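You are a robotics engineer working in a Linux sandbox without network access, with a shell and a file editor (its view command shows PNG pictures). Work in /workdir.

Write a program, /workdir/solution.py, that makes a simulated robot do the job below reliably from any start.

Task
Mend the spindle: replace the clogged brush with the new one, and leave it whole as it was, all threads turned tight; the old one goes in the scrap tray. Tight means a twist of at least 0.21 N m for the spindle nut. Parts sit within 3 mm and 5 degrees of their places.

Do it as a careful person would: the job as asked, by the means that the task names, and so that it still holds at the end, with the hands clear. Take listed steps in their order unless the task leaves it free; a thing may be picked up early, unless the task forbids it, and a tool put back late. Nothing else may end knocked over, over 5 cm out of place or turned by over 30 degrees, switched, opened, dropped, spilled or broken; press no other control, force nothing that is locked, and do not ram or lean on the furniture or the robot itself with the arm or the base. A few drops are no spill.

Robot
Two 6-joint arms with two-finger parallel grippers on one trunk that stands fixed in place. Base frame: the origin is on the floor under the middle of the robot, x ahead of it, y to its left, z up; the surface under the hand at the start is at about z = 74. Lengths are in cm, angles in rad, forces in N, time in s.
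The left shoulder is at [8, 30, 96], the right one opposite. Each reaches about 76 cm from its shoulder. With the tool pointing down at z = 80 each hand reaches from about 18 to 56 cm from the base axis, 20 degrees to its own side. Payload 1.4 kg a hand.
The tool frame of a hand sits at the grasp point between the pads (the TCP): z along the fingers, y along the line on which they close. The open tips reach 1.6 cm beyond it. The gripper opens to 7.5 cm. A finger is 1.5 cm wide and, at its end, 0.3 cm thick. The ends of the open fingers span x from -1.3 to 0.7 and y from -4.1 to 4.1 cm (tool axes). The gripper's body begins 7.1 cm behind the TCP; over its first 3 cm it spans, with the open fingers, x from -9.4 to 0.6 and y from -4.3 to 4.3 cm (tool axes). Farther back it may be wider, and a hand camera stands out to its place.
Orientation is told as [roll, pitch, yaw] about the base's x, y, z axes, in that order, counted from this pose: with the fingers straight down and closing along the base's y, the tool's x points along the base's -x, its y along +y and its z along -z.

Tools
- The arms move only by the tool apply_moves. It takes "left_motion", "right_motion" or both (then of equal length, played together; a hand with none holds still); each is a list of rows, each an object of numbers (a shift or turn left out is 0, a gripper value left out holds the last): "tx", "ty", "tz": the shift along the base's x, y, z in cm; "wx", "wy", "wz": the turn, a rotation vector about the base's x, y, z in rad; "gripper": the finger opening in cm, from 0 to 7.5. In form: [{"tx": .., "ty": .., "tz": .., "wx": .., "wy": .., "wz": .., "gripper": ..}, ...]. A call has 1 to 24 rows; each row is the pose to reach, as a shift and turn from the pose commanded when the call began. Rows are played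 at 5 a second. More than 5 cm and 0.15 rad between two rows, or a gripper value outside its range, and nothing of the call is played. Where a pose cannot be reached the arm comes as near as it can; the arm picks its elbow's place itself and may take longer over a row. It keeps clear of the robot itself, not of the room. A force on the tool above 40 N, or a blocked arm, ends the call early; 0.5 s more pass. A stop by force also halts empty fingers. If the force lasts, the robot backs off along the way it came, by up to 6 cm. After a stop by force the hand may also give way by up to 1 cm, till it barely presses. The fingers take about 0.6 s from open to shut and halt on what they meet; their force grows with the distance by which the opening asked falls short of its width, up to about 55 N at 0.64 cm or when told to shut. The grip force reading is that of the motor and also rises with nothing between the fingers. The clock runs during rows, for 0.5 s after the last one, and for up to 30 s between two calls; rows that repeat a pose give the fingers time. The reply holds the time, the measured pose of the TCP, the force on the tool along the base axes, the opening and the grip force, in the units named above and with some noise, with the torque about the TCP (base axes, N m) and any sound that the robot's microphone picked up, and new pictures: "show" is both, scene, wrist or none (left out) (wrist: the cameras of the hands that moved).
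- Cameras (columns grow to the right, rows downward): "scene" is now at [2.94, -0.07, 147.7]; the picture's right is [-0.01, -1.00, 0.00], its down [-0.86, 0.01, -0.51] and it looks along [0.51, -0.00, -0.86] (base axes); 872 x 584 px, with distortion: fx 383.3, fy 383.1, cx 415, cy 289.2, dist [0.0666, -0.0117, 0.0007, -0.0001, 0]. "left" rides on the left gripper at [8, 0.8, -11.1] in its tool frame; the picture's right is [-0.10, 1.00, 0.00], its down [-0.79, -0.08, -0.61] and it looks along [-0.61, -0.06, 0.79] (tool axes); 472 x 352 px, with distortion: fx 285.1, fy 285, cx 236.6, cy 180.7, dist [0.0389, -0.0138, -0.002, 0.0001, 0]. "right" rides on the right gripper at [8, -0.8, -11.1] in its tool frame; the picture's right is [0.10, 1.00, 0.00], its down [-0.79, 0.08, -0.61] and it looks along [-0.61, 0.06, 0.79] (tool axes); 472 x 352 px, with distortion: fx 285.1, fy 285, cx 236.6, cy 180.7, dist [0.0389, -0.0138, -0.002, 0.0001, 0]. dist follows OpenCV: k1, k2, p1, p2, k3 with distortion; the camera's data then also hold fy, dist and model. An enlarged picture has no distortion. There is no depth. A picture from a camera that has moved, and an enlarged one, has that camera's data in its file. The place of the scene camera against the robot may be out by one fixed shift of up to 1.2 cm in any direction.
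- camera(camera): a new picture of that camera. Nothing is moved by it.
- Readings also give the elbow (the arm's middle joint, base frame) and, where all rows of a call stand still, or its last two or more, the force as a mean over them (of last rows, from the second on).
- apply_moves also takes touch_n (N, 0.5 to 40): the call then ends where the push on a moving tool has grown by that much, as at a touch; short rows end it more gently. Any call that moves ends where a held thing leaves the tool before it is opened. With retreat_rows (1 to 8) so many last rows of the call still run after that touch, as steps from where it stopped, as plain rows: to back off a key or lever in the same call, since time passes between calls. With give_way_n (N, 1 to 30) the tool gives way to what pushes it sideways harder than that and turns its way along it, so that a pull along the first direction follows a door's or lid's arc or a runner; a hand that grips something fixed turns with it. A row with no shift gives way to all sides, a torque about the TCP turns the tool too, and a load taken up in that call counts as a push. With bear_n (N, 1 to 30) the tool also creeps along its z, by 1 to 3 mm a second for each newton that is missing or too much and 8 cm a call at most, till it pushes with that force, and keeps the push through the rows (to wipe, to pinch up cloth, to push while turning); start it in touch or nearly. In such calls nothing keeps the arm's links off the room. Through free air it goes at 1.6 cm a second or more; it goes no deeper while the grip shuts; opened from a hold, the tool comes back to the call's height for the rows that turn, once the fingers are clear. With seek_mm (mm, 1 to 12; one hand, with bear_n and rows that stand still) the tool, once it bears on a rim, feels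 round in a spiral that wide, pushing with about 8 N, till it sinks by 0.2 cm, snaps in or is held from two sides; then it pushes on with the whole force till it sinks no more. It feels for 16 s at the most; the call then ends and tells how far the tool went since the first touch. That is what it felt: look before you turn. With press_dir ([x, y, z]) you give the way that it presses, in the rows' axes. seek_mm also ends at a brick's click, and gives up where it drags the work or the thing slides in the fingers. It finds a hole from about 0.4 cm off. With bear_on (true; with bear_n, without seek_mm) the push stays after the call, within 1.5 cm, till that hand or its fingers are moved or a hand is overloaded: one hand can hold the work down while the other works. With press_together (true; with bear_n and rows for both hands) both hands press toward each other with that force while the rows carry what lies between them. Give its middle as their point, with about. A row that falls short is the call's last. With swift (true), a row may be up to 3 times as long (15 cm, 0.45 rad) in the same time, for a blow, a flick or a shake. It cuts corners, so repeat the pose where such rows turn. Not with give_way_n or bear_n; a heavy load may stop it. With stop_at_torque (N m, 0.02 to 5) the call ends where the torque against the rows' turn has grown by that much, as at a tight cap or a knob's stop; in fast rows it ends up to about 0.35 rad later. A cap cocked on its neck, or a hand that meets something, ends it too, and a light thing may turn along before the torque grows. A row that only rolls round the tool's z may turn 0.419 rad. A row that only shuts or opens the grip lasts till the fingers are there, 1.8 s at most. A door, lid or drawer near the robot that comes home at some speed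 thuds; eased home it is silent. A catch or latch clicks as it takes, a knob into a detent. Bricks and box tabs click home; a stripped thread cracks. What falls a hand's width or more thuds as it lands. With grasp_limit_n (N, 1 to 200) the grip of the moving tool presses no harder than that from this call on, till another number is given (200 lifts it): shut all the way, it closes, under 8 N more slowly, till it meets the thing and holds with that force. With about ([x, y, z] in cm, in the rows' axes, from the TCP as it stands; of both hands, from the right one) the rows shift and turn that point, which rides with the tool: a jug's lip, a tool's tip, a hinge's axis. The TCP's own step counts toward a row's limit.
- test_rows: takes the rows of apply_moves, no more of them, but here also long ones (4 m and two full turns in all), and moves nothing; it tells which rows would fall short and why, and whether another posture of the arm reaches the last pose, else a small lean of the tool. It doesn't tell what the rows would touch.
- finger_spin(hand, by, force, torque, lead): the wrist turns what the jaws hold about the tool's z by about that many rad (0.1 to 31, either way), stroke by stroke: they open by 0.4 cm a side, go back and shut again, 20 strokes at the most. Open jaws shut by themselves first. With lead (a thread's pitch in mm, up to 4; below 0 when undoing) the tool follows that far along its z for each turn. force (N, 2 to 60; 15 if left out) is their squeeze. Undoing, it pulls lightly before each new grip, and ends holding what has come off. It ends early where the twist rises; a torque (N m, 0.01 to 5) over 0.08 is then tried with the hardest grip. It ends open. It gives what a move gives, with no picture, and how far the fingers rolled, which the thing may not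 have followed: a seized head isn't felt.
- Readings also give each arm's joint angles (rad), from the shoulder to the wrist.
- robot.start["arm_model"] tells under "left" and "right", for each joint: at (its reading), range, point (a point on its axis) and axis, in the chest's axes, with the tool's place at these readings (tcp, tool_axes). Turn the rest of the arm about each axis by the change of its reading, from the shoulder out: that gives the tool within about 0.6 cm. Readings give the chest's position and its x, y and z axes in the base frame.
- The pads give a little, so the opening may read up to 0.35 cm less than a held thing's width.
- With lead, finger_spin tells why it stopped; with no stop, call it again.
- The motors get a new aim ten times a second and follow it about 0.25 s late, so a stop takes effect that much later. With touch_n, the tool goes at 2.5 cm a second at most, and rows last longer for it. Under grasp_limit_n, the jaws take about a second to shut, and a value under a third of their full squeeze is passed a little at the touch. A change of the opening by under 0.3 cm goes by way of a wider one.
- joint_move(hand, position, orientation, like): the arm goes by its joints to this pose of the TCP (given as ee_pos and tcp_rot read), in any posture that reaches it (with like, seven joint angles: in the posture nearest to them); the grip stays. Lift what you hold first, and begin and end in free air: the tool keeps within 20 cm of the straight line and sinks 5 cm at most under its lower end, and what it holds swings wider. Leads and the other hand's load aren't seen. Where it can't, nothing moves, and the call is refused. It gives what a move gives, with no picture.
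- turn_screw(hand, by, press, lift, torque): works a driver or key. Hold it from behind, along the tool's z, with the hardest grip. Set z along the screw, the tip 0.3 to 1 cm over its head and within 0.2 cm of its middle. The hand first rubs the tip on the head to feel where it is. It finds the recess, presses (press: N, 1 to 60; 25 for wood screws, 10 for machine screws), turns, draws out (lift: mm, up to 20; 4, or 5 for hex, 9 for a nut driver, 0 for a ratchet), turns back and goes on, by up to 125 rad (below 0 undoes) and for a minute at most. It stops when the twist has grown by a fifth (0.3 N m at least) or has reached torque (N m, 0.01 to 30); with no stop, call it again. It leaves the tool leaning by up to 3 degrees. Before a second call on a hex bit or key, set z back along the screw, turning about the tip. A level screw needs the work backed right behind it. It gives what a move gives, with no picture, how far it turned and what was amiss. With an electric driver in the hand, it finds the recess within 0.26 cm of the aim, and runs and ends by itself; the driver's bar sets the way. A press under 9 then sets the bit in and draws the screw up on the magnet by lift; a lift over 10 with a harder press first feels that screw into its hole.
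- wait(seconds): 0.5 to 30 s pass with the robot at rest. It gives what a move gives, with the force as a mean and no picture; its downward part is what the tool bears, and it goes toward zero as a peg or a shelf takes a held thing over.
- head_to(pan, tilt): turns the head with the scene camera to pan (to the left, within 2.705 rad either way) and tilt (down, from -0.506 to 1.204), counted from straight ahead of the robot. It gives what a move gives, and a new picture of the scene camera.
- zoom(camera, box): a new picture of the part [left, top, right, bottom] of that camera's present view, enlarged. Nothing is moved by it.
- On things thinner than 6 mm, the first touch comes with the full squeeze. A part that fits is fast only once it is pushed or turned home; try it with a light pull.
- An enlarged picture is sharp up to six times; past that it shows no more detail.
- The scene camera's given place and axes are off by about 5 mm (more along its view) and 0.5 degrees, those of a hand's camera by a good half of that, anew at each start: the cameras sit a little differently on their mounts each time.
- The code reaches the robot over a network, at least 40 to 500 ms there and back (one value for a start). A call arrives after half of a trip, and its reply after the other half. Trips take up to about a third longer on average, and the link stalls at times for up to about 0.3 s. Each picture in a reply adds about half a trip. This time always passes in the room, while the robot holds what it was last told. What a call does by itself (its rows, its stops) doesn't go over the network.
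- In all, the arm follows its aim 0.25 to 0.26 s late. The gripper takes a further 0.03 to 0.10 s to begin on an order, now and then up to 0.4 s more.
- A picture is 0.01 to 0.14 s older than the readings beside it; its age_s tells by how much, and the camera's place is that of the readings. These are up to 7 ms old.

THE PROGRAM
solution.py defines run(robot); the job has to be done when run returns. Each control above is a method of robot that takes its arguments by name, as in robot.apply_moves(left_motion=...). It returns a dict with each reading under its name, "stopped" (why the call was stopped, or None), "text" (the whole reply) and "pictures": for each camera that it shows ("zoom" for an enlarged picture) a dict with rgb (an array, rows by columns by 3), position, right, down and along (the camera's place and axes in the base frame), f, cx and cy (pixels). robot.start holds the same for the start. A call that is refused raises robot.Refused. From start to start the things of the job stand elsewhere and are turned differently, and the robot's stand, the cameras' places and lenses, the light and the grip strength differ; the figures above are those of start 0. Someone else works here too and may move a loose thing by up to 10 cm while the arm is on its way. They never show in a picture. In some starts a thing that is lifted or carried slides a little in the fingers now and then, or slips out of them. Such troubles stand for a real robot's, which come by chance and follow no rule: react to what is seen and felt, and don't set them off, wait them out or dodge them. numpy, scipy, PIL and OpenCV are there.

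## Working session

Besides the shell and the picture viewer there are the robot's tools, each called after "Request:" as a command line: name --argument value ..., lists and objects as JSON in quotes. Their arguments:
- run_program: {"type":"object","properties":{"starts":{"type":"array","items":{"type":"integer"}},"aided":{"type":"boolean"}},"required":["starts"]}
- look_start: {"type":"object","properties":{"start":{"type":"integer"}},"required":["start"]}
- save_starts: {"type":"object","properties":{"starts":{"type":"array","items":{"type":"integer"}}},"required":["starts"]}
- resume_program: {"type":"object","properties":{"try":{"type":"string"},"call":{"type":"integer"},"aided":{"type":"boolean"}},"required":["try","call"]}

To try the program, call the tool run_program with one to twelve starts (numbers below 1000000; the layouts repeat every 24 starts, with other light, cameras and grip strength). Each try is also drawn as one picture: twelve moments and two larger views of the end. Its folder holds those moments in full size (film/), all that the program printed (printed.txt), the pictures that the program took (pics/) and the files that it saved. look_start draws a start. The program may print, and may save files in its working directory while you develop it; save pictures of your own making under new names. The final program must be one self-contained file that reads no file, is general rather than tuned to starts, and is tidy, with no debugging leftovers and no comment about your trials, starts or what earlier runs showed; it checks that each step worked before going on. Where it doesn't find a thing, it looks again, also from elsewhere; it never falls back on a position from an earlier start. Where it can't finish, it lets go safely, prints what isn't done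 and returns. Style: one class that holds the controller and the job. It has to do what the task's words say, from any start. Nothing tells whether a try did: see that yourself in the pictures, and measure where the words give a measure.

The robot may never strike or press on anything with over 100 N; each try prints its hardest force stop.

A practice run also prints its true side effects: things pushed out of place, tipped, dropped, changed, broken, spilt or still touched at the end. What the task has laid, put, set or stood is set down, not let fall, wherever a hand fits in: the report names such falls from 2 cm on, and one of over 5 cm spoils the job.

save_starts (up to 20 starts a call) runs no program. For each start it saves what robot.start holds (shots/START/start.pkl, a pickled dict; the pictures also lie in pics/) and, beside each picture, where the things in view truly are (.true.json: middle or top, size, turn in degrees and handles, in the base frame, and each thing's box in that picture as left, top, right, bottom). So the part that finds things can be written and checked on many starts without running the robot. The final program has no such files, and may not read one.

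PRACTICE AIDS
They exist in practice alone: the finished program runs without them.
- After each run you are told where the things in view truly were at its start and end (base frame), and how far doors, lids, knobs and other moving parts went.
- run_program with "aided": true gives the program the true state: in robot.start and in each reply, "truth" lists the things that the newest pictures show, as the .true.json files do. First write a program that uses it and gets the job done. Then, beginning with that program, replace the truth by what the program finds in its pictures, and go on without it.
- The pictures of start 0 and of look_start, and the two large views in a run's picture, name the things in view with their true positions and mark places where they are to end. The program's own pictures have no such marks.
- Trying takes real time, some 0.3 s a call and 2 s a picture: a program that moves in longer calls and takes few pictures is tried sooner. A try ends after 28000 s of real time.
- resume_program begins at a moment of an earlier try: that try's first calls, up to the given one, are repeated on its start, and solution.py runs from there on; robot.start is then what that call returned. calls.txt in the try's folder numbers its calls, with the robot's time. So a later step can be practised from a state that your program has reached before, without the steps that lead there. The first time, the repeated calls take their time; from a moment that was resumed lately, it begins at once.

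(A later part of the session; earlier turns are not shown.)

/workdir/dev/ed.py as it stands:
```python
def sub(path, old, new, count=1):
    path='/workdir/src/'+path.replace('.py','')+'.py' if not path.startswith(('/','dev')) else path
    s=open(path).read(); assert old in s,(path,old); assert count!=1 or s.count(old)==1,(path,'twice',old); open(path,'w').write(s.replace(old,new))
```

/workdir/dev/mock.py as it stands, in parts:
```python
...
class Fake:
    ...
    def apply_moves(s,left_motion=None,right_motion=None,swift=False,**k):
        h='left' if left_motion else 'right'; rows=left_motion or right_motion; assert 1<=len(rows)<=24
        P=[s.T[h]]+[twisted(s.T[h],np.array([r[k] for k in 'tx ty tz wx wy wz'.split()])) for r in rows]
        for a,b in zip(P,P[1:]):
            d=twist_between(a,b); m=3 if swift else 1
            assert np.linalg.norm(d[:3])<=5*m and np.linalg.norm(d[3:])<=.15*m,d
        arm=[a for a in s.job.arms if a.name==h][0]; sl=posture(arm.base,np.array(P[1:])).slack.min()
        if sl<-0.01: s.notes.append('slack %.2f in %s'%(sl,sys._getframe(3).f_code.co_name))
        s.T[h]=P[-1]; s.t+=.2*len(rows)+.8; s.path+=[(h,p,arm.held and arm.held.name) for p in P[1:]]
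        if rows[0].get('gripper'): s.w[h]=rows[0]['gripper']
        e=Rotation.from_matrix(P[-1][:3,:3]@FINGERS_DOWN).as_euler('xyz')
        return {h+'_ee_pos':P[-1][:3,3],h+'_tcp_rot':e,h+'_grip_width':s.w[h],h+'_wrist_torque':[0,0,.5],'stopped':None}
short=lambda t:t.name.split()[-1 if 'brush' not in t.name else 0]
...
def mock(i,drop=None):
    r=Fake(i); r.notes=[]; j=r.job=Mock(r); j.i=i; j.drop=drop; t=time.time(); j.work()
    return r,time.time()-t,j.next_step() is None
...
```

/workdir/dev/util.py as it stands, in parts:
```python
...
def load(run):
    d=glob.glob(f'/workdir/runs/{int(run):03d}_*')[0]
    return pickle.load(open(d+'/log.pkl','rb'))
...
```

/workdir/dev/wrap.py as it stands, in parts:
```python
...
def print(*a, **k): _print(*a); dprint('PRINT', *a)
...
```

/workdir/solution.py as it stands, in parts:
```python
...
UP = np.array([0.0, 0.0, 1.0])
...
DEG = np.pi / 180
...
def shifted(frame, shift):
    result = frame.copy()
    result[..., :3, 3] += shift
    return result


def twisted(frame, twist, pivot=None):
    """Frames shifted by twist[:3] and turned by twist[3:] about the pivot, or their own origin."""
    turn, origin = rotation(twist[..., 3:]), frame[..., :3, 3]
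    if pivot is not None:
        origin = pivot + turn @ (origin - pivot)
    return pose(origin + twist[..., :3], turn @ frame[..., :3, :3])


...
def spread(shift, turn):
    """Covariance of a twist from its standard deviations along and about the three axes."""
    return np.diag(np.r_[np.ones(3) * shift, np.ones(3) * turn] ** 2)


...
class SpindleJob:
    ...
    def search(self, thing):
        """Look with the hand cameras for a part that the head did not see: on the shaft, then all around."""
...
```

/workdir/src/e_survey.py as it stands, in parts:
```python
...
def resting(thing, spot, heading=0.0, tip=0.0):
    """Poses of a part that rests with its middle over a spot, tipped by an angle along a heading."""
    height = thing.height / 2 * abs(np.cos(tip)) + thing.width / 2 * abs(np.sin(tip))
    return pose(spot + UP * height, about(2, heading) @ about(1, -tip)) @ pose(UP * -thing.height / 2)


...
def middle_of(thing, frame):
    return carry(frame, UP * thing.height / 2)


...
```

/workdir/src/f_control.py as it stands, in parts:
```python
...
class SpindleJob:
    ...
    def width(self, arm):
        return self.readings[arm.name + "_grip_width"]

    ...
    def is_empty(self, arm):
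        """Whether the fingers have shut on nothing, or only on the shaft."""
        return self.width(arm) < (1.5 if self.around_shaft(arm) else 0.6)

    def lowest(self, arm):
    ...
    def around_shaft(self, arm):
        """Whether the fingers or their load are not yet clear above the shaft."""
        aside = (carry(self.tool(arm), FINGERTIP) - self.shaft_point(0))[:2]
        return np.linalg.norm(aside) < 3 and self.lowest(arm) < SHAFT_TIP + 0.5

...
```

```bash
cd /workdir && cat src/a_geometry.py src/b_shapes.py src/c_vision.py
```

```text
"""Replace the clogged brush of the deflashing spindle.

The head camera finds the things on the mat.  The hand camera then fits edge models of the
spindle and its parts; these fits correct the arm's readings and tell how a part lies in the
fingers.  Lengths are in cm, angles in rad, poses are 4 x 4 matrices in the base frame.
"""
from contextlib import suppress
from functools import partial
from itertools import product
from types import SimpleNamespace

import cv2
import numpy as np
from scipy.linalg import block_diag
from scipy.ndimage import gaussian_filter1d
from scipy.sparse import coo_matrix
from scipy.sparse.csgraph import dijkstra
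from scipy.spatial.transform import Rotation

TABLE = 74.0
UP = np.array([0.0, 0.0, 1.0])
FINGERS_DOWN = np.diag([-1.0, 1.0, -1.0])
DEG = np.pi / 180


# ---------------------------------------------------------------------------- geometry

def rotation(vector):
    vector = np.array(vector, float)
    return Rotation.from_rotvec(vector.reshape(-1, 3)).as_matrix().reshape(vector.shape + (3,))


def rotation_vector(matrix):
    return Rotation.from_matrix(matrix).as_rotvec()


def about(axis, angle):
    """Rotation matrices about a base axis (0, 1, 2) for one angle or an array of them."""
    angle = np.asarray(angle, float)
    i, j = (axis + 1) % 3, (axis + 2) % 3
    matrix = np.zeros(angle.shape + (3, 3))
    matrix[..., axis, axis] = 1
    matrix[..., i, i] = matrix[..., j, j] = np.cos(angle)
    matrix[..., j, i] = np.sin(angle)
    matrix[..., i, j] = -np.sin(angle)
    return matrix


def pose(position, matrix=np.eye(3)):
    result = np.zeros(np.shape(matrix)[:-2] + (4, 4))
    result[..., :3, :3], result[..., :3, 3], result[..., 3, 3] = matrix, position, 1
    return result


def inverse(frame):
    return np.linalg.inv(frame)


def carry(frame, points):
    """Points given in a frame, told in the frame's parent."""
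    return np.asarray(points, float) @ frame[:3, :3].T + frame[:3, 3]


def shifted(frame, shift):
    result = frame.copy()
    result[..., :3, 3] += shift
    return result


def twisted(frame, twist, pivot=None):
    """Frames shifted by twist[:3] and turned by twist[3:] about the pivot, or their own origin."""
    turn, origin = rotation(twist[..., 3:]), frame[..., :3, 3]
    if pivot is not None:
        origin = pivot + turn @ (origin - pivot)
    return pose(origin + twist[..., :3], turn @ frame[..., :3, :3])


def twist_between(start, end):
    return np.r_[end[:3, 3] - start[:3, 3], rotation_vector(end[:3, :3] @ start[:3, :3].T)]


def spread(shift, turn):
    """Covariance of a twist from its standard deviations along and about the three axes."""
    return np.diag(np.r_[np.ones(3) * shift, np.ones(3) * turn] ** 2)


def wrap(angle):
    return (angle + np.pi) % (2 * np.pi) - np.pi


def lean(frame):
    """Angle of a frame's z axis from the vertical."""
    return float(np.arccos(min(1.0, abs(frame[2, 2]))))


# ---------------------------------------------------------------------------- shapes
# A shape stands on z = 0 around its z axis.  solids (z0, z1, r0, r1) hide what lies behind
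# them; rings (z, r, x, y), the outlines of walls (z0, z1, r) and plate edges are tracked.
# A face (z, r0, r1) is a flat ring on top that has to look plain.

def shape(solids=(), rings=(), walls=(), plate=None, face=None):
    rings = [tuple(ring) + (0.0, 0.0)[len(ring) - 2:] for ring in rings]
    return SimpleNamespace(solids=list(solids), rings=rings, walls=list(walls), plate=plate, face=face)


def stacked(base, parts):
    """The base shape with the given parts on its shaft."""
    whole = shape(base.solids, base.rings, base.walls, base.plate)
    for part in parts:
        up = part.seat + part.rise
        whole.solids += [(a + up, b + up, r0, r1) for a, b, r0, r1 in part.shape.solids]
        whole.rings += [(z + up, r, x, y) for z, r, x, y in part.shape.rings]
        whole.walls += [(a + up, b + up, r) for a, b, r in part.shape.walls]
    return whole


SHAFT_TIP = 16.0
BOLTS = [(x, y) for x in (-4.0, 4.0) for y in (-5.0, 5.0)]
SPINDLE = shape(
    solids=[(0, 6.16, 4.0, 4.0), (6.16, 6.76, 4.0, 3.6), (6.76, 7.3, 3.6, 1.4), (7.3, 8.4, 1.4, 1.4),
            (8.4, 9.2, 2.0, 2.0), (9.2, 13.8, 0.6, 0.6), (13.8, SHAFT_TIP, 0.4, 0.38)],
    rings=[(6.16, 4.0), (8.39, 1.995), (9.16, 1.995), (13.79, 0.6), (SHAFT_TIP, 0.28)]
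    + [(1.53, r, x, y) for x, y in BOLTS for r in (0.59, 0.22)],
    walls=[(1.5, 6.1, 4.0), (9.4, 13.7, 0.6), (14.3, 15.7, 0.38)],
    plate=(5.11, 6.19, 0.2, 1.04))
NUT_SHAPE = shape([(0, 0.45, 1.18, 1.2), (0.45, 1.6, 1.39, 1.35)], [(1.6, 1.34), (1.6, 0.53), (0.47, 1.39)],
                  [(0.6, 1.45, 1.41)], face=(1.6, 0.75, 1.1))
NUT_UNDERSIDE = shape([(0, 1.2, 1.38, 1.38), (1.2, 1.6, 1.19, 1.16)],
                      [(1.6, 1.15), (1.6, 0.5), (1.2, 1.375), (0.03, 1.38)], [(0.15, 1.0, 1.4)], face=(1.6, 0.72, 0.92))
FLANGE_SHAPE = shape([(0, 1.1, 2.1, 2.08)], [(1.06, 2.09), (1.1, 0.735), (1.0, 0.635), (0.05, 2.09)],
                     [(0.2, 0.9, 2.1)], face=(1.1, 1.0, 1.8))
BRUSH_SHAPE = shape([(0.3, 3.7, 2.68, 2.68), (0, 4.0, 1.5, 1.48)], [(3.955, 1.495), (4.0, 0.735), (3.9, 0.635)],
                    face=(4.0, 0.95, 1.22))
TRAY_HALF, TRAY_FLOOR, TRAY_RIM = np.array([6.5, 6.0]), 0.4, 3.2
TRAY_CORNERS = np.array([(x * (TRAY_HALF[0] - cut), y * (TRAY_HALF[1] - 0.5 + cut), z)
                         for x in (-1, 1) for y in (-1, 1) for cut in (0, 0.5) for z in (0, TRAY_RIM)])


def outline(body, eye):
    """Points and tangents of a shape's edges as they can be seen from the eye."""
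    pieces = []

    def line(start, end):
        start, end = np.array(start, float), np.array(end, float)
        length = np.linalg.norm(end - start)
        count = int(min(16, 2 + 3 * length))
        share = (np.arange(count)[:, None] + 0.5) / count
        pieces.append((start + share * (end - start), np.tile((end - start) / length, (count, 1))))

    for z, radius, x, y in body.rings:
        count = int(np.clip(32 * radius, 10, 64))
        angle = np.arange(count) * 2 * np.pi / count
        cos, sin = np.cos(angle), np.sin(angle)
        pieces.append((np.c_[x + radius * cos, y + radius * sin, 0 * cos + z], np.c_[-sin, cos, 0 * cos]))
    for low, high, radius in body.walls:
        half = np.arccos(min(1.0, radius / np.hypot(eye[0], eye[1])))
        for angle in np.arctan2(eye[1], eye[0]) + np.array([-half, half]):
            x, y = radius * np.cos(angle), radius * np.sin(angle)
            line((x, y, low), (x, y, high))
    if body.plate:
        x, y, low, high = body.plate
        for side in (-1, 1):
            z = low if side * eye[0] > x else high
            line((side * x, 0.5 - y, z), (side * x, y - 0.5, z))
            z = low if side * eye[1] > y else high
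            line((0.5 - x, side * y, z), (x - 0.5, side * y, z))
    points, tangents = (np.vstack(column) for column in zip(*pieces))
    rays = eye - points
    rays /= np.linalg.norm(rays, axis=1)[:, None]
    probes = points[:, None] + rays[:, None] * np.r_[0.02, 0.1:1:0.1, 1:12:0.25][:, None]
    radial, z = np.hypot(probes[..., 0], probes[..., 1]), probes[..., 2]
    hidden = np.zeros(len(points), bool)
    for low, high, r0, r1 in body.solids:
        limit = r0 + (r1 - r0) * (z - low) / (high - low) - 0.03
        hidden |= ((z > low) & (z < high) & (radial < limit)).any(1)
    return points[~hidden], tangents[~hidden]


# ---------------------------------------------------------------------------- pictures

def make_view(picture, frame, mat):
    """An undistorted picture with its camera's pose and the mat's tone in that camera.
    Pixels marked in `covered` are ignored."""
    rgb = np.asarray(picture["rgb"], np.uint8)
    tone = cv2.GaussianBlur(16 * np.sqrt(rgb.astype(np.float32)), (0, 0), 0.8)
    grain = float(np.median(np.linalg.norm(tone[:, 1:] - tone[:, :-1], axis=2)))
    return SimpleNamespace(rgb=rgb, tone=tone, faint=max(5.0, 3 * grain), pose=frame, mat=mat, f=picture["f"],
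                           centre=np.array([picture["cx"], picture["cy"]]),
                           covered=np.zeros(rgb.shape[:2], bool))


def camera_pose(picture):
    left, _, right = np.linalg.svd(np.array([picture["right"], picture["down"], picture["along"]]).T)
    return pose(picture["position"], left @ right)


def project(view, points):
    local = (np.asarray(points, float) - view.pose[:3, 3]) @ view.pose[:3, :3]
    return view.centre + view.f * local[..., :2] / np.maximum(local[..., 2:], 0.5)


def sample(image, pixels):
    pixels = np.asarray(pixels, np.float32)
    return cv2.remap(image, pixels[..., 0], pixels[..., 1], cv2.INTER_LINEAR)


def in_sight(view, pixels):
    height, width = view.covered.shape
    inside = ((pixels > 3) & (pixels < [width - 4, height - 4])).all(-1)
    index = np.where(inside[..., None], pixels, 0).astype(int)
    return inside & ~view.covered[index[..., 1], index[..., 0]]


def silhouette(view, points):
    """Mask of the part of a view that the hull of these points takes up."""
    hull = cv2.convexHull(np.clip(project(view, points), -5000, 5000).astype(np.int32))
    return cv2.fillConvexPoly(np.zeros(view.covered.shape, np.uint8), hull, 1) > 0


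def cylinder(frame, radius, low, high):
    """Points around both ends of a cylinder on a frame's z axis."""
    rim = about(2, np.arange(16) * np.pi / 8) @ [radius, 0, 0]
    return carry(frame, np.vstack([rim + [0, 0, low], rim + [0, 0, high]]))


def without(view, *hulls):
    """A copy of a view in which these hulls of points are ignored too."""
    covered = np.any([view.covered] + [silhouette(view, points) for points in hulls], axis=0)
    return SimpleNamespace(**{**vars(view), "covered": covered})


def edge_geometry(view, edges, frame, pivot):
    """Pixels and normals of the visible model edges, and how a twist of the model moves them."""
    points, tangents = edges(carry(inverse(frame), view.pose[:3, 3]))
    points, tangents = carry(frame, points), tangents @ frame[:3, :3].T
    pixels = project(view, points)
    along = project(view, points + 0.01 * tangents) - pixels
    normals = along[:, ::-1] * [1, -1] / (np.linalg.norm(along, axis=1)[:, None] + 1e-9)
    motions = [np.tile(axis, (len(points), 1)) for axis in np.eye(3)]
    motions += [np.cross(axis, points - pivot) for axis in np.eye(3)]
    slopes = np.stack([(project(view, points + 1e-3 * m) - pixels) / 1e-3 for m in motions], axis=2)
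    keep = in_sight(view, pixels)
    return pixels[keep], normals[keep], slopes[keep]


def nearest_edges(view, pixels, normals, width):
    """Offset along each normal to the likeliest edge in the picture, and its weight (0 to 1)."""
    steps = np.arange(-int(3 * width) - 3, int(3 * width) + 3.1, 0.5)
    across = pixels[:, None] + normals[:, None] * steps[:, None]
    sideways = (normals[:, ::-1] * [1, -1])[:, None]
    profile = sum(sample(view.tone, across + k * sideways) for k in (-1.5, 0, 1.5)) / 3
    slope = np.linalg.norm(profile[:, 2:] - profile[:, :-2], axis=2)
    before, here, after = slope[:, :-2], slope[:, 1:-1], slope[:, 2:]
    peak = (here >= before) & (here > after)
    offset = steps[2:-2] + peak * 0.25 * (before - after) / np.minimum(before - 2 * here + after, -1e-6)
    weight = peak * here ** 2 / (here ** 2 + view.faint ** 2) * np.exp(-0.5 * (offset / width) ** 2)
    best = np.arange(len(pixels)), weight.argmax(1)
    return offset[best], weight[best]


def edge_maps(view):
    """For eight directions: how clearly an edge runs across that direction at each pixel."""
    smooth = cv2.GaussianBlur(view.tone, (0, 0), 0.8)
    dx, dy = (cv2.Sobel(smooth, -1, a, 1 - a) / 8 for a in (1, 0))
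    xx, yy, xy = (dx * dx).sum(2), (dy * dy).sum(2), (dx * dy).sum(2)
    scale = ~view.covered / (xx + yy + view.faint ** 2)
    cos, sin = (cv2.GaussianBlur((m * scale).astype(np.float32), (0, 0), 1.5) for m in (xx - yy, 2 * xy))
    return np.stack([cos * np.cos(k * np.pi / 4) + sin * np.sin(k * np.pi / 4) for k in range(8)])


def first_guesses(view, edges, frame, doubt, pivot):
    """Twists within the doubt (a covariance) that lay the model's edges roughly on the picture's."""
    pixels, normals, slopes = edge_geometry(view, edges, frame, pivot)
    if len(pixels) < 12:
        return []
    common = slopes.mean(0)
    twists = np.random.default_rng(0).normal(size=(80, 6)) @ np.linalg.cholesky(doubt).T
    twists[0] = 0
    warps = np.einsum("nij,kj->kni", slopes - common, twists)
    count = int(np.clip(6 * (warps ** 2).sum(2).mean(), 8, 80))
    reach = int(np.clip(3 * np.sqrt(np.linalg.eigvalsh(common @ doubt @ common.T)[-1]), 4, 110))
    pad = reach + 60
    maps = np.pad(edge_maps(view), ((0, 0), (pad, pad), (pad, pad)))
    bins = np.round(np.arctan2(normals[:, 1], normals[:, 0]) * 8 / np.pi).astype(int) % 8
    found = []
    for twist, warp in zip(twists[:count], warps):
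        corners = np.round(pixels + np.clip(warp, -55, 55)).astype(int) + pad - reach
        score = sum(maps[b, v:v + 2 * reach + 1, u:u + 2 * reach + 1] for b, (u, v) in zip(bins, corners))
        v, u = np.unravel_index(score.argmax(), score.shape)
        shift = np.linalg.pinv(common[:, :3]) @ (np.array([u, v]) - reach - common @ twist)
        found.append((score.max(), twist + np.r_[shift, 0, 0, 0]))
    return [twist for _, twist in sorted(found, key=lambda item: -item[0])[:3]]


def plainness(view, face, frame):
    """Share of a flat ring on top of a shape in which the picture shows no edge."""
    if face is None:
        return 1.0
    z, inner, outer = face
    pixels = project(view, np.vstack([cylinder(frame, radius, z, z) for radius in (inner, outer)]))
    pixels = pixels[in_sight(view, pixels)]
    if len(pixels) == 0:
        return 0.0
    around = sample(view.tone, pixels[:, None] + [(1.5, 0), (0, 1.5), (-1.5, 0), (0, -1.5)])
    return float((np.linalg.norm(np.ptp(around, axis=1), axis=1) < 1.6 * view.faint).mean())


def fit(view, edges, frame, prior, pivot, face=None):
    """Fit a model to a view.  edges(eye) gives its visible edges, frame its expected pose and
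    prior the covariance of that pose as a twist about the pivot.  The result's support is the
    share of the model's edges that the picture confirms."""
    firmness = np.linalg.inv(prior)
    best = SimpleNamespace(pose=frame, twist=np.zeros(6), cov=prior, support=0.0, merit=-np.inf)
    for narrowing in (1.0, 0.25, 0.06):
        start = best
        for guess in first_guesses(view, edges, start.pose, narrowing * prior, pivot + start.twist[:3]):
            twist = start.twist + guess
            for width in (2.5, 2.0, 1.5, 1.2, 1.0, 1.0, 1.0):
                pixels, normals, slopes = edge_geometry(view, edges, twisted(frame, twist, pivot),
                                                        pivot + twist[:3])
                if len(pixels) < 12:
                    break
                offset, weight = nearest_edges(view, pixels, normals, width)
                rows = np.einsum("ni,nij->nj", normals, slopes)
                cov = np.linalg.inv(rows.T @ (rows * weight[:, None]) + firmness)
                twist = twist + cov @ (rows.T @ (weight * offset) - firmness @ twist)
            else:
                found = twisted(frame, twist, pivot)
                support = weight.mean() * min(1.0, plainness(view, face, found) / 0.7)
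                merit = support - 0.002 * twist @ firmness @ twist
                if merit > best.merit:
                    best = SimpleNamespace(pose=found, twist=twist, cov=cov, support=support, merit=merit)
    return best


def fit_shape(view, body, frame, prior, pivot):
    return fit(view, lambda eye: outline(body, eye), frame, prior, pivot, body.face)


def log_tone(rgb, blur):
    return np.log(cv2.GaussianBlur(rgb, (0, 0), blur) + 8.0)


def colours(tone):
    """Masks of the colours that matter, from log tones counted from the mat's."""
    red, blue, bright = tone[..., 0] - tone[..., 1], tone[..., 2] - tone[..., 1], tone[..., 1]
    grey = (red > 0.035) & (red < 0.22) & (blue < 0.02) & (blue > -0.25) & (red - blue > 0.085)
    return dict(
        mat=(abs(red) < 0.05) & (abs(blue) < 0.08) & (red - blue < 0.085),
        grey=grey, dark=grey & (bright < 0.3), white=grey & (bright > 0.25),
        green=(red > -0.1) & (red < 0.045) & (blue < -0.15) & (blue > -0.6),
        yellow=(red > 0.12) & (red < 0.6) & (blue < -0.6),
        red=(red > 0.4) & (blue > -0.6),
        blue=(red < -0.2) & (blue > 0.18))


def fit_silhouette(view, colour, points, frames):
    """Slide and turn the hull of a body's points over the table, from the best of these frames,
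    till it covers a patch of its colour.  The result's support tells how well the two agree."""
    scale = view.f / np.linalg.norm(frames[0][:3, 3] - view.pose[:3, 3])
    masks = colours(log_tone(view.rgb, 0.08 * scale) - view.mat)
    weight = np.where(masks[colour], 1.0, np.where(masks["grey"], -0.2, -1.0)) * ~view.covered

    def loss(frame):
        return -weight[silhouette(view, carry(frame, points))].sum()

    frame = min(frames, key=loss)
    moves = np.vstack([np.zeros(6), np.diag([1, 1, 0, 0, 0, 0.2]), -np.diag([1, 1, 0, 0, 0, 0.2])])
    moves = moves[[0, 1, 2, 6, 7, 8, 12]]
    for size in (1.0, 1.0, 1.0, 0.6, 0.6, 0.6, 0.3, 0.3, 0.3, 0.3, 0.1, 0.1, 0.1, 0.1):
        frame = min(twisted(frame, size * moves, carry(frame, points.mean(0))), key=loss)
    inside = silhouette(view, carry(frame, points))
    near = cv2.distanceTransform(np.uint8(~inside), cv2.DIST_L2, 3) < scale
    either = (inside & (weight < -0.5)) | (near & (weight > 0))
    support = (inside & (weight > 0)).sum() / (either.sum() + scale ** 2)
    return SimpleNamespace(pose=frame, gain=-loss(frame), support=support)
```

```bash
cd /workdir && cat src/d_arm.py src/e_survey.py
```

```text
# ---------------------------------------------------------------------------- arm and hand

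UPPER_ARM, FOREARM, WRIST_LINK, SHOULDER_OUT, LONGEST_SPAN = 26.4, 25.2, 7.4, 2.0, 51.1
WRIST_POINT = np.array([-4.42, 0.0, -16.62])
FINGERTIP = np.array([-0.05, 0.0, 1.6])
WIDE_OPEN = 7.5


def posture(base, tools):
    """The arm's posture for tool poses: joint angles, points on the joints' axes, those axes,
    and the slack to the nearest limit (in rad, or in dm of reach), which is below 0 out of reach."""
    turn = tools[..., :3, :3]
    wrist = turn @ WRIST_POINT + tools[..., :3, 3]
    swing = np.arctan2(wrist[..., 1] - base[1], wrist[..., 0] - base[0])
    plane = about(2, swing)
    rest = np.swapaxes(plane, -1, -2) @ turn @ FINGERS_DOWN
    tilt = -np.arctan2(rest[..., 0, 2], rest[..., 2, 2])
    side = -np.arcsin(np.clip(rest[..., 1, 2], -1, 1))
    roll = np.arctan2(rest[..., 1, 0], rest[..., 1, 1])
    link = plane @ about(1, -tilt)
    shoulder = base + SHOULDER_OUT * plane[..., 0]
    knuckle = wrist + WRIST_LINK * link[..., 2]
    out, up = ((knuckle - shoulder) * plane[..., 0]).sum(-1), knuckle[..., 2] - base[2]
    span = np.hypot(out, up)
    bend = np.arccos(np.clip((span ** 2 - UPPER_ARM ** 2 - FOREARM ** 2) / (2 * UPPER_ARM * FOREARM), -1, 1))
    lift = np.arctan2(out, up) - np.arctan2(FOREARM * np.sin(bend), UPPER_ARM + FOREARM * np.cos(bend))
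    flex = 2.9 - tilt - lift - bend
    elbow = shoulder + UPPER_ARM * (plane @ about(1, lift))[..., 2]
    slack = np.min([(LONGEST_SPAN - span) / 10, 2.6 - bend, 1.47 - abs(flex), 1.4 - abs(side),
                    1.98 - abs(roll), 1.4 - abs(lift), (out - 12) / 20], axis=0)
    return SimpleNamespace(
        angles=np.stack([swing, lift, bend, flex, side, roll], -1), slack=slack,
        points=np.stack([base + 0 * wrist, shoulder, elbow, knuckle, wrist, wrist], -2),
        axes=np.stack([plane[..., 2]] + 3 * [plane[..., 1]] + [link[..., 0], turn[..., 2]], -2))


def finger_edges(opening):
    """Points and tangents (tool frame) of the fingers' outline as the hand camera sees it."""
    strokes = [((-2.73, 0, -1.5), (-0.64, 0, 1.3), 12), ((-0.25, 0, 1.44), (0.35, 0, 1.44), 4),
               ((0.6, 0.35, 1.3), (0.6, 0.62, -0.2), 8), ((0.6, 0.7, -0.9), (0.6, 1.56, -3.0), 12),
               ((0.5, 0.03, 1.67), (0.5, 0.11, 1.67), 2)]
    points, tangents = [], []
    for side in (-1, 1):
        for start, end, count in strokes:
            start, end = (np.array([start, end]) + [0, opening / 2, 0]) * [1, side, 1]
            points.append(start + (np.arange(count)[:, None] + 0.5) / count * (end - start))
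            tangents.append(np.tile((end - start) / np.linalg.norm(end - start), (count, 1)))
    return np.vstack(points), np.vstack(tangents)


def hand_blocks(opening):
    """Corners (tool frame) of convex blocks that hold the fingers and the gripper's body."""
    levels = [(1.75, -0.5, 0.4), (-0.9, -2.5, 0.85), (-5.2, -5.9, 2.9), (-7.0, -7.2, 2.9)]
    sections = [[(x, opening / 2 + y, z) for x in (back, 0.7) for y in (-0.1, thick)]
                for z, back, thick in levels]
    blocks = [np.array(a + b) * [1, side, 1] for side in (-1, 1) for a, b in zip(sections, sections[1:])]
    return blocks + [np.array([(x, y, z) for x in (-9.4, 0.9) for y in (-6, 6) for z in (-6.8, -8.0)])]


def hand_balls(opening):
    """Balls (x, y, z, radius in the tool frame) that fill out the hand with its camera."""
    finger = [(x, opening / 2 + y, z, radius) for xs, y, z, radius in (
        ((-0.3, 0.35), 0.15, 1.35, 0.3), ((-1.2, 0.2), 0.3, 0.0, 0.4), ((-2.3, -1.0, 0.1), 0.5, -1.5, 0.55),
        ((-3.3, -1.7, -0.2), 0.8, -3.2, 0.9), ((-4.6, -2.6, -0.7), 1.2, -5.3, 1.4)) for x in xs]
    body = [(x, y, -8.6, 1.7) for x in (-7.9, -5.5, -3.2, -0.9) for y in (-4.5, -1.5, 1.5, 4.5)]
    rest = [(-4.4, 0, -13.5, 5.0), (-4.4, 0, -19.0, 5.0), (8, 0, -11.4, 2.4), (4, 0, -12.5, 1.8)]
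    return np.vstack([finger, np.array(finger) * [1, -1, 1, 1], body, rest])


def hand_over(point, heading, tilt):
    """Tool poses with the fingertips at a point, headed that way and tilted ahead from the vertical."""
    turn = about(2, heading) @ about(1, -tilt) @ FINGERS_DOWN
    return pose(point - turn @ FINGERTIP, turn)


def heading_of(tool):
    return float(np.arctan2(-tool[0, 1], tool[1, 1]))


def straight(start, end, shares):
    """Poses at these shares of the straight way between two poses."""
    return twisted(start, np.outer(shares, twist_between(start, end)))


def eased(length):
    """Shares of a way that is so many rows long at full speed, starting and ending gently."""
    count = 1
    while True:
        steps = np.minimum(1, np.minimum(np.arange(1, count + 1), np.arange(count, 0, -1)) / 2.5)
        if steps.sum() >= length:
            return np.cumsum(steps) / steps.sum()
        count += 1


def cheapest_way(points, cost, start, goal):
    """Indices of the cheapest way between two nodes of a 3-d grid, or None.  cost is by the cm."""
    nodes = np.arange(cost.size).reshape(cost.shape)
    padded = np.pad(nodes, 1, constant_values=-1)
    points, flat, links = points.reshape(-1, 3), cost.ravel(), []
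    for i, j, k in np.ndindex(2, 3, 3):
        onward = padded[i + 1:, j:, k:][:cost.shape[0], :cost.shape[1], :cost.shape[2]]
        a, b = nodes[onward >= 0], onward[onward >= 0]
        links.append((a, b, (0.3 + np.linalg.norm(points[a] - points[b], axis=1)) * (flat[a] + flat[b])))
    a, b, weight = map(np.concatenate, zip(*links))
    open_ = np.isfinite(weight)
    graph = coo_matrix((weight[open_], (a[open_], b[open_])), shape=(cost.size,) * 2)
    _, before = dijkstra(graph, indices=nodes[start], return_predecessors=True)
    way = [nodes[goal]]
    while way[-1] != nodes[start]:
        if before[way[-1]] < 0:
            return None
        way.append(before[way[-1]])
    return np.array(np.unravel_index(way[::-1], cost.shape)).T


# The true tool pose differs from its reading by a twist, taken as a Gaussian process.  Its sources
# are offsets of the six joints, a shift of the base, and a shift and turn of the hand; each has a
# lasting share and one that changes with the posture.
LASTING = np.r_[[0.7 * DEG] * 3, [2.8 * DEG] * 3, [1.0] * 3, [0.1] * 3, [0.3 * DEG] * 3] ** 2
BY_POSTURE = np.r_[[0.05 * DEG] * 6, [0.1] * 3, [0.0] * 3, [0.15 * DEG] * 3] ** 2


def error_sources(arm, readings):
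    """For tool readings: how each source of error twists the tool, and the joint angles."""
    joints = posture(arm.base, readings)
    effect = np.zeros(readings.shape[:-2] + (6, 15))
    lever = readings[..., None, :3, 3] - joints.points
    effect[..., :3, :6] = np.swapaxes(np.cross(joints.axes, lever), -1, -2)
    effect[..., 3:, :6] = np.swapaxes(joints.axes, -1, -2)
    effect[..., :3, 6:9] = np.eye(3)
    effect[..., :3, 9:12] = effect[..., 3:, 12:] = readings[..., :3, :3]
    return SimpleNamespace(effect=effect, angles=joints.angles)


def error_covariance(here, known):
    """Covariance (... x 6 x 6n) of the error at some readings with that at n others."""
    apart = ((here.angles[..., None, :] - known.angles) ** 2).sum(-1)
    variance = LASTING + BY_POSTURE * np.exp(-apart / 2)[..., None]
    sources = (variance[..., None, :] * known.effect).reshape(apart.shape[:-1] + (-1, 15))
    return here.effect @ np.swapaxes(sources, -1, -2)


def expected_error(arm, readings):
    if not arm.sightings:
        return np.zeros(readings.shape[:-2] + (6,))
    return error_covariance(error_sources(arm, readings), arm.known) @ arm.weights


def error_doubt(arm, reading):
    """Covariance of the error that is left at one reading."""
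    here = error_sources(arm, reading)
    doubt = here.effect * (LASTING + BY_POSTURE) @ here.effect.T
    if arm.sightings:
        link = error_covariance(here, arm.known)
        doubt = doubt - link @ arm.gain @ link.T
    return (doubt + doubt.T) / 2


def add_sighting(arm, reading, firmness, evidence):
    """Take in a measured error twist, given as its information matrix and vector."""
    arm.sightings.append((reading, firmness, evidence))
    readings, matrices, vectors = zip(*arm.sightings)
    arm.known, firm = error_sources(arm, np.array(readings)), block_diag(*matrices)
    joint = error_covariance(arm.known, arm.known).reshape(firm.shape)
    solved = np.linalg.inv(np.eye(len(firm)) + firm @ joint)
    arm.gain, arm.weights = solved @ firm, solved @ np.concatenate(vectors)


def true_pose(arm, readings):
    return twisted(readings, expected_error(arm, readings))


def reading_for(arm, tools):
    readings = tools
    for _ in range(3):
        readings = twisted(tools, -expected_error(arm, readings))
    return readings


# ---------------------------------------------------------------------------- the table from above

CELL = 0.25
STAND_EDGE, STAND_TOP = 16.5, 88.5
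LEAFLET_LEAN = 26 * DEG
MAT_MIDDLE = np.array([38.0, 0.0, TABLE])
MAP_Y, MAP_X = np.meshgrid(np.arange(-48, 48, CELL), np.arange(18, 72, CELL))


def distance_from(point):
    """How far each cell of the map is from a point."""
    return np.hypot(MAP_X - point[0], MAP_Y - point[1])


def table_map(view):
    """A view laid flat on the table: the log tone of each cell, and whether it is seen."""
    pixels = project(view, np.dstack([MAP_X, MAP_Y, 0 * MAP_X + TABLE]))
    return log_tone(sample(view.rgb, pixels), 0.8), in_sight(view, pixels)


def mat_tone(view, cells):
    """The mat's tone in a view, from cells of the map of which many show it."""
    tone, seen = table_map(view)
    tone = tone[cells & seen]
    if len(tone) < 100:
        return None
    warmth = tone[:, 0] - tone[:, 2]
    return np.median(tone[warmth < np.percentile(warmth, 25) + 0.05], axis=0)


def colour_map(view):
    tone, seen = table_map(view)
    masks = {name: mask & seen for name, mask in colours(tone - view.mat).items()}
    return SimpleNamespace(eye=view.pose[:3, 3], tone=tone, seen=seen, masks=masks)


def patches(mask, least):
    """The cells (x, y) of each patch of a mask that is at least so many square cm, largest first."""
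    closed = cv2.morphologyEx(mask.astype(np.uint8), cv2.MORPH_CLOSE, np.ones((5, 5)))
    opened = cv2.morphologyEx(closed, cv2.MORPH_OPEN, np.ones((3, 3)))
    count, labels, stats, _ = cv2.connectedComponentsWithStats(opened)
    order = sorted(range(1, count), key=lambda k: -stats[k, 4])
    return [np.c_[MAP_X[labels == k], MAP_Y[labels == k]] for k in order if stats[k, 4] * CELL ** 2 >= least]


def footing(flat, spot, height):
    """Where a thing stands whose point at this height shows at that spot of the map."""
    eye = flat.eye
    return np.r_[eye[:2] + (spot - eye[:2]) * (1 - height / (eye[2] - TABLE)), TABLE]


def find_leaflet(flat):
    """The leaflet's lower edge as a frame (x pointing behind it) and the half width it may take up."""
    mat, white = flat.masks["mat"], flat.masks["white"]
    edge = np.roll(mat, 3, 0) & ~np.roll(white, 1, 0) & white & (MAP_X > 36)
    cells = np.c_[MAP_X[edge], MAP_Y[edge]]
    best = np.zeros((0, 2)), 0.0
    for yaw in np.arange(-30, 30.1, 1) * DEG:
        local = cells @ about(2, yaw)[:2, :2]
        for depth in np.unique(np.round(local[:, 0] * 2) / 2):
            near = local[abs(local[:, 0] - depth) < 0.4]
            if len(near) > len(best[0]):
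                best = near, yaw
    line, yaw = best
    if len(line) * CELL < 12:
        return None
    low, high = np.percentile(line[:, 1], [3, 97])
    middle = about(2, yaw) @ [line[:, 0].mean(), (low + high) / 2, TABLE]
    return SimpleNamespace(pose=pose(middle, about(2, yaw)), half=max(21.0, 42.0 - (high - low) / 2))


def behind(leaflet, eye, margin):
    """Mask of the map's cells that the leaflet, with its drawings of the parts, may cover,
    less a margin along its lower edge."""
    if leaflet is None:
        return np.zeros(MAP_X.shape, bool)
    local = carry(inverse(leaflet.pose), np.dstack([MAP_X, MAP_Y, 0 * MAP_X + TABLE]))
    eye = carry(inverse(leaflet.pose), eye)
    crossing = local[..., 1] + (eye[1] - local[..., 1]) * local[..., 0] / np.maximum(local[..., 0] - eye[0], 1)
    return (local[..., 0] > 0.4 * margin - 0.3) & (abs(crossing) < leaflet.half + 2)


# ---------------------------------------------------------------------------- loose parts

def resting(thing, spot, heading=0.0, tip=0.0):
    """Poses of a part that rests with its middle over a spot, tipped by an angle along a heading."""
    height = thing.height / 2 * abs(np.cos(tip)) + thing.width / 2 * abs(np.sin(tip))
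    return pose(spot + UP * height, about(2, heading) @ about(1, -tip)) @ pose(UP * -thing.height / 2)


def turned_over(thing):
    return pose(UP * thing.height, about(0, np.pi))


def middle_of(thing, frame):
    return carry(frame, UP * thing.height / 2)


def hull_of(thing, frame, margin):
    return cylinder(frame, thing.width / 2 + margin, -margin, thing.height + margin)


def squared(thing, grip):
    """The same grip, told with the part's y axis on the closing line and, if both of its
    ends are alike, with its top toward the hand."""
    if thing.underside is None and grip[2, 2] > 0:
        grip = grip @ turned_over(thing)
    across = np.cross([0, 1, 0], grip[:3, 2])
    across /= np.linalg.norm(across)
    return pose(grip[:3, 3], np.c_[across, np.cross(grip[:3, 2], across), grip[:3, 2]])


def centred(thing, grip):
    """The grip in which a part ends when the pads close on it."""
    turn = about(1, np.arctan2(grip[0, 2], grip[2, 2]))
    return squared(thing, pose(middle_of(thing, grip) * [1, 0, 1], turn) @ pose(UP * -thing.height / 2))


def upright_tilt(grip):
    """The tilt of the hand at which a part in this grip is upright."""
    return float(np.arctan2(-grip[0, 2], -grip[2, 2]))


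def share_seen(view, thing, frame):
    """The mask of a part at this pose as far as a view shows it, and which share of the part that is."""
    hull = hull_of(thing, frame, 0.0)
    seen = silhouette(view, hull) & ~view.covered
    return seen, seen.sum() / cv2.contourArea(cv2.convexHull(project(view, hull).astype(np.float32)))


def shows(view, thing, frame):
    """Whether a view shows much of a part at this pose, in its own colour; only the new brush is red."""
    seen, share = share_seen(view, thing, frame)
    masks = colours(log_tone(view.rgb, 1.5) - view.mat)
    return (share > 0.35 and masks[thing.colour][seen].mean() > 0.12
            and (masks["red"][seen].mean() > 0.2) == (thing.colour == "red"))


def facing(view, thing, frame):
    """Cosine of the angle by which a part's top is turned away from a camera."""
    toward = view.pose[:3, 3] - middle_of(thing, frame)
    return frame[:3, 2] @ toward / np.linalg.norm(toward)


def ridged(view, thing, frame):
    """Share of the spokes across a part's top that meet an edge, as they do where it is really its underside."""
    radii = np.arange(thing.shape.face[1], thing.width / 2 - 0.15, 0.04)
    pixels = project(view, [cylinder(frame, radius, thing.height, thing.height)[:16] for radius in radii])
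    tone = sample(view.tone, pixels)
    crossed = np.linalg.norm(tone[2:] - tone[:-2], axis=2).max(0) > 1.6 * view.faint
    seen = in_sight(view, pixels).all(0)
    return (crossed & seen).sum() / max(1, seen.sum())


def fit_part(view, thing, frame, prior, pivot, trust=0.0):
    """Fit a part by the end that it turns to the camera.  If its ends differ, the picture tells which
    one that is; the end that the expected pose turns to the camera has a lead of trust in this."""
    over = turned_over(thing)
    if facing(view, thing, frame) < 0:
        frame, trust = frame @ over, -trust
    found = fit_shape(view, thing.shape, frame, prior, pivot)
    found.score = found.support
    if thing.underside:
        found.score += trust - 0.4 * ridged(view, thing, found.pose)
        for start in (frame, found.pose):
            other = fit_shape(view, thing.underside, start, prior, pivot)
            if other.support > max(0.5, found.score):
                found, other.score, other.pose = other, other.support, other.pose @ over
    return found


def recognise(view, thing, spot):
    """The pose of a loose part near a spot, however it lies; None if the view does not show it.
    Edges that are seen only from the side are too easily those of something else."""
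    points = np.vstack([cylinder(np.eye(4), radius, low, high) for low, high, radius, _ in thing.shape.solids])
    standing = fit_silhouette(view, thing.colour, points, [resting(thing, spot)])
    lying = fit_silhouette(view, thing.colour, points, resting(thing, spot, np.arange(12) * np.pi / 12, np.pi / 2))
    trials = [(resting(thing, spot), spread([0.6, 0.6, 0.15], 0.5 * DEG)),
              (standing.pose, spread([0.3, 0.3, 0.25], 0.5 * DEG)),
              (shifted(standing.pose, UP * 0.5), spread(0.5, 10 * DEG))]
    trials += [(twisted(lying.pose, np.r_[np.zeros(5), turn * DEG], middle_of(thing, lying.pose)),
                spread([0.5, 0.5, 0.25], [2 * DEG, 2 * DEG, 10 * DEG])) for turn in (0, -30, 30, -60, 60, 90)]
    best, to_beat = None, 0.35
    for frame, prior in trials:
        found = fit_part(view, thing, frame, prior, middle_of(thing, frame))
        needed = 0.5 if abs(facing(view, thing, found.pose)) > 0.25 else 0.72
        if found.support > needed and found.score > to_beat:
            best, to_beat = found.pose, found.score + 0.04
        if to_beat > 0.74:
            break
    if best is None and thing.underside is None and lying.gain > standing.gain:
        return lying.pose if lying.support > 0.72 and share_seen(view, thing, lying.pose)[1] > 0.8 else None
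    return best
```

```bash
cd /workdir && cat > dev/gf.py <<'EOF'
import pickle,glob,sys,numpy as np
low=[];allv=[]
for d in sorted(glob.glob('runs/01[678]_start*')):
    try: L=pickle.load(open(d+'/log.pkl','rb'))['log']
    except Exception as e: print(d,e); continue
    cmd=dict(left=7.5,right=7.5)
    for e in L:
        for h in cmd:
            for r in e['kw'].get(h+'_motion') or []:
                if 'gripper' in r: cmd[h]=r['gripper']
        for h in cmd:
            if cmd[h]==0 and e[h+'_grip_width']>0.6:
                allv.append(e[h+'_grip_force'])
                if e[h+'_grip_force']<10: low.append((d[5:],e['n'],h,e[h+'_grip_width'],e[h+'_grip_force'],e['stopped']))
print(len(allv),np.percentile(allv,[0,1,5,50,95,100]))
for l in low: print(l)
EOF
python dev/gf.py | cut -c1-200 | head -60
```

```text
4180 [ 0.1 14.2 15.1 29.8 58.  60.5]
('018_start29', 167, 'left', 2.26, 0.1, 'stopped in row 9 (left hand): the held thing left the tool; the commanded pose is now the measured one')
```

```bash
cd /workdir && python - <<'EOF'
import sys; sys.path.insert(0,'dev')
from ed import sub
sub('f_control','''        """Whether the fingers have shut on nothing, or only on the shaft."""
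        return self.width(arm) < (1.5 if self.around_shaft(arm) else 0.6)
''','''        """Whether the fingers press on nothing, or only on each other or the shaft."""
        pressing = self.readings[arm.name + "_grip_force"] > 4
        return not pressing or self.width(arm) < (1.5 if self.around_shaft(arm) else 0.6)
''')
s=open('dev/mock.py').read()
s=s.replace("h+'_wrist_torque':[0,0,.5],","h+'_wrist_torque':[0,0,.5],h+'_grip_force':15,")
open('dev/mock.py','w').write(s)
EOF
(python dev/mock.py 0 1 2 3 4 5 6 7 8 9 10 11 > /tmp/m1.txt 2>&1 &) ; python dev/mock.py 12 13 14 15 16 17 18 19 20 21 22 23 > /tmp/m2.txt 2>&1; sleep 5; cut -c1-60 /tmp/m1.txt /tmp/m2.txt; grep -c SETBACK /tmp/m1.txt /tmp/m2.txt
```

```text
0 OK cpu 5 sim 458 R nut t12 w0.0 z16.4 s0.26->[-0. 10.] | R
1 OK cpu 5 sim 470 R nut t20 w0.0 z16.4 s0.69->[  2. -13.] |
2 OK cpu 5 sim 437 L nut t20 w0.0 z16.4 s0.17->[  1. -13.] |
3 OK cpu 4 sim 437 R nut t12 w0.0 z16.4 s0.69->[ -1. -13.] |
4 OK cpu 4 sim 436 R nut t12 w0.0 z16.4 s0.63->[  2. -12.] |
5 OK cpu 4 sim 447 L nut t25 w0.0 z16.4 s0.55->[ 8. 13.] | L
6 OK cpu 5 sim 457 R nut t16 w0.0 z16.4 s0.74->[ -7. -10.] |
7 OK cpu 5 sim 461 L nut t12 w0.0 z16.4 s0.77->[ 1. 12.] | L
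8 OK cpu 4 sim 437 R nut t12 w0.0 z16.4 s0.43->[  8. -12.] |
9 OK cpu 4 sim 439 L nut t20 w0.0 z16.4 s0.58->[ 3. 13.] | L
10 OK cpu 5 sim 478 L nut t25 w0.0 z16.4 s0.77->[-2. 13.] | 
11 OK cpu 5 sim 459 L nut t12 w0.0 z16.4 s0.26->[  1. -12.] 
12 OK cpu 5 sim 469 L nut t25 w0.0 z16.4 s0.72->[ 2. 13.] | 
13 OK cpu 4 sim 436 R nut t12 w0.0 z16.4 s0.74->[  3. -12.] 
14 OK cpu 4 sim 439 R nut t16 w0.0 z16.4 s0.56->[  7. -12.] 
15 OK cpu 5 sim 471 R nut t20 w0.0 z16.4 s0.71->[  2. -15.] 
16 OK cpu 4 sim 438 L nut t12 w0.0 z16.4 s0.24->[10.  8.] | 
17 OK cpu 4 sim 437 L nut t20 w0.0 z16.4 s0.76->[-11.   1.] 
18 OK cpu 4 sim 457 R nut t12 w0.0 z16.4 s0.75->[  1. -13.] 
19 OK cpu 6 sim 481 L nut t20 w0.0 z16.4 s0.35->[ -1. -11.] 
20 OK cpu 4 sim 438 L nut t20 w0.0 z16.4 s0.76->[-11.   1.] 
21 OK cpu 5 sim 504 R nut t25 w0.0 z16.4 s0.66->[  2. -12.] 
22 OK cpu 4 sim 438 R nut t12 w0.0 z16.4 s0.64->[  2. -14.] 
23 OK cpu 4 sim 437 R nut t12 w0.0 z16.4 s0.43->[  8. -12.] 
/tmp/m1.txt:0
/tmp/m2.txt:0
```

```bash
cd /workdir && cat src/[a-z]_*.py > solution.py && cat > dev/tidy.py <<'EOF'
import ast,re,collections,builtins,symtable
s=open('solution.py').read(); t=ast.parse(s)
print('lines',s.count('\n'),'longest',max(map(len,s.split('\n'))))
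words=collections.Counter(re.findall(r'[A-Za-z_]\w*',s))
defs=[n.name for n in ast.walk(t) if isinstance(n,(ast.FunctionDef,ast.ClassDef))]
for n in t.body:
    if isinstance(n,ast.Assign): defs+=[x.id for tg in n.targets for x in ast.walk(tg) if isinstance(x,ast.Name)]
    if isinstance(n,(ast.Import,ast.ImportFrom)): defs+=[a.asname or a.name for a in n.names]
print('unused',[d for d in defs if words[d]<2])
# undefined globals
def walk(tb):
    for sy in tb.get_symbols():
        if sy.is_global() and sy.is_referenced() and sy.get_name() not in defs and not hasattr(builtins,sy.get_name()): print('undefined',tb.get_name(),sy.get_name())
    for c in tb.get_children(): walk(c)
walk(symtable.symtable(s,'s','exec'))
for f in ast.walk(t):
    if isinstance(f,ast.FunctionDef):
        st={x.id for x in ast.walk(f) if isinstance(x,ast.Name) and isinstance(x.ctx,ast.Store)}|{a.arg for a in f.args.args}
        ld={x.id for x in ast.walk(f) if isinstance(x,ast.Name) and isinstance(x.ctx,ast.Load)}
        u=st-ld-{'_','self'}
        if u: print('unused local',f.name,u)
attrs=collections.Counter(x.attr for x in ast.walk(t) if isinstance(x,ast.Attribute) and isinstance(x.value,ast.Name) and x.value.id=='self')
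st={x.attr for x in ast.walk(t) if isinstance(x,ast.Attribute) and isinstance(x.ctx,ast.Store)}
print('self attrs undefined',[a for a in attrs if a not in defs and a not in st])
print([l for l in s.split('\n') if re.search(r'\b(start \d|trial|run \d|debug|truth|open\(|TODO)',l)])
EOF
python dev/tidy.py; cp solution.py keep_final_a.py; mkdir -p keep; mv keep_final_a.py keep/
```

```text
lines 1764 longest 120
unused ['lean', '__init__']
undefined top x
undefined top y
undefined top r
undefined top cut
undefined top z
self attrs undefined []
['    trials = [(resting(thing, spot), spread([0.6, 0.6, 0.15], 0.5 * DEG)),', '    trials += [(twisted(lying.pose, np.r_[np.zeros(5), turn * DEG], middle_of(thing, lying.pose)),', '    for frame, prior in trials:']
```

```bash
cd /workdir && python - <<'EOF'
import sys; sys.path.insert(0,'dev')
from ed import sub
sub('a_geometry','''

def lean(frame):
    """Angle of a frame's z axis from the vertical."""
    return float(np.arccos(min(1.0, abs(frame[2, 2]))))
''','')
s=open('src/e_survey.py').read()
s=s.replace('''    trials = [(resting(thing, spot), spread([0.6, 0.6, 0.15], 0.5 * DEG)),
              (standing.pose, spread([0.3, 0.3, 0.25], 0.5 * DEG)),
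              (shifted(standing.pose, UP * 0.5), spread(0.5, 10 * DEG))]
    trials += [(twisted(lying.pose, np.r_[np.zeros(5), turn * DEG], middle_of(thing, lying.pose)),
                spread([0.5, 0.5, 0.25], [2 * DEG, 2 * DEG, 10 * DEG])) for turn in (0, -30, 30, -60, 60, 90)]''','''    guesses = [(resting(thing, spot), spread([0.6, 0.6, 0.15], 0.5 * DEG)),
               (standing.pose, spread([0.3, 0.3, 0.25], 0.5 * DEG)),
               (shifted(standing.pose, UP * 0.5), spread(0.5, 10 * DEG))]
    guesses += [(twisted(lying.pose, np.r_[np.zeros(5), turn * DEG], middle_of(thing, lying.pose)),
                 spread([0.5, 0.5, 0.25], [2 * DEG, 2 * DEG, 10 * DEG])) for turn in (0, -30, 30, -60, 60, 90)]''').replace('in trials:','in guesses:')
open('src/e_survey.py','w').write(s)
EOF
grep -n "lean(" dev/*.py | head -3; cat src/[a-z]_*.py > solution.py; python dev/tidy.py | grep -v "undefined top"; cp solution.py keep/final_a.py; sed -n 84,96p solution.py
```

```text
dev/t11.py:16:        print(run,k,'%.2fs'%(time.time()-t),'sup %.2f %.2f'%(r.support,r2.support),carry(r.pose,[0,0,2]).round(2),round(lean(r.pose)/DEG),carry(r2.pose,[0,0,2]).round(2),round(lean(r2.pose)/DEG),tr,s.faint)
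dev/t13.py:14:        print(run,k,f['who'][:8],name,'sup %.2f plain %.2f faint %.1f'%(r.support,plainness(v,body.face,r.pose),v.faint),'at',(c-S[:3,3]+off).round(0),'lean',round(lean(r.pose)/DEG,1),[(a.round(2),b) for a,b in tr])
lines 1759 longest 120
unused ['__init__']
self attrs undefined []
[]
    return np.diag(np.r_[np.ones(3) * shift, np.ones(3) * turn] ** 2)


def wrap(angle):
    return (angle + np.pi) % (2 * np.pi) - np.pi


# ---------------------------------------------------------------------------- shapes
# A shape stands on z = 0 around its z axis.  solids (z0, z1, r0, r1) hide what lies behind
# them; rings (z, r, x, y), the outlines of walls (z0, z1, r) and plate edges are tracked.
# A face (z, r0, r1) is a flat ring on top that has to look plain.

def shape(solids=(), rings=(), walls=(), plate=None, face=None):
```

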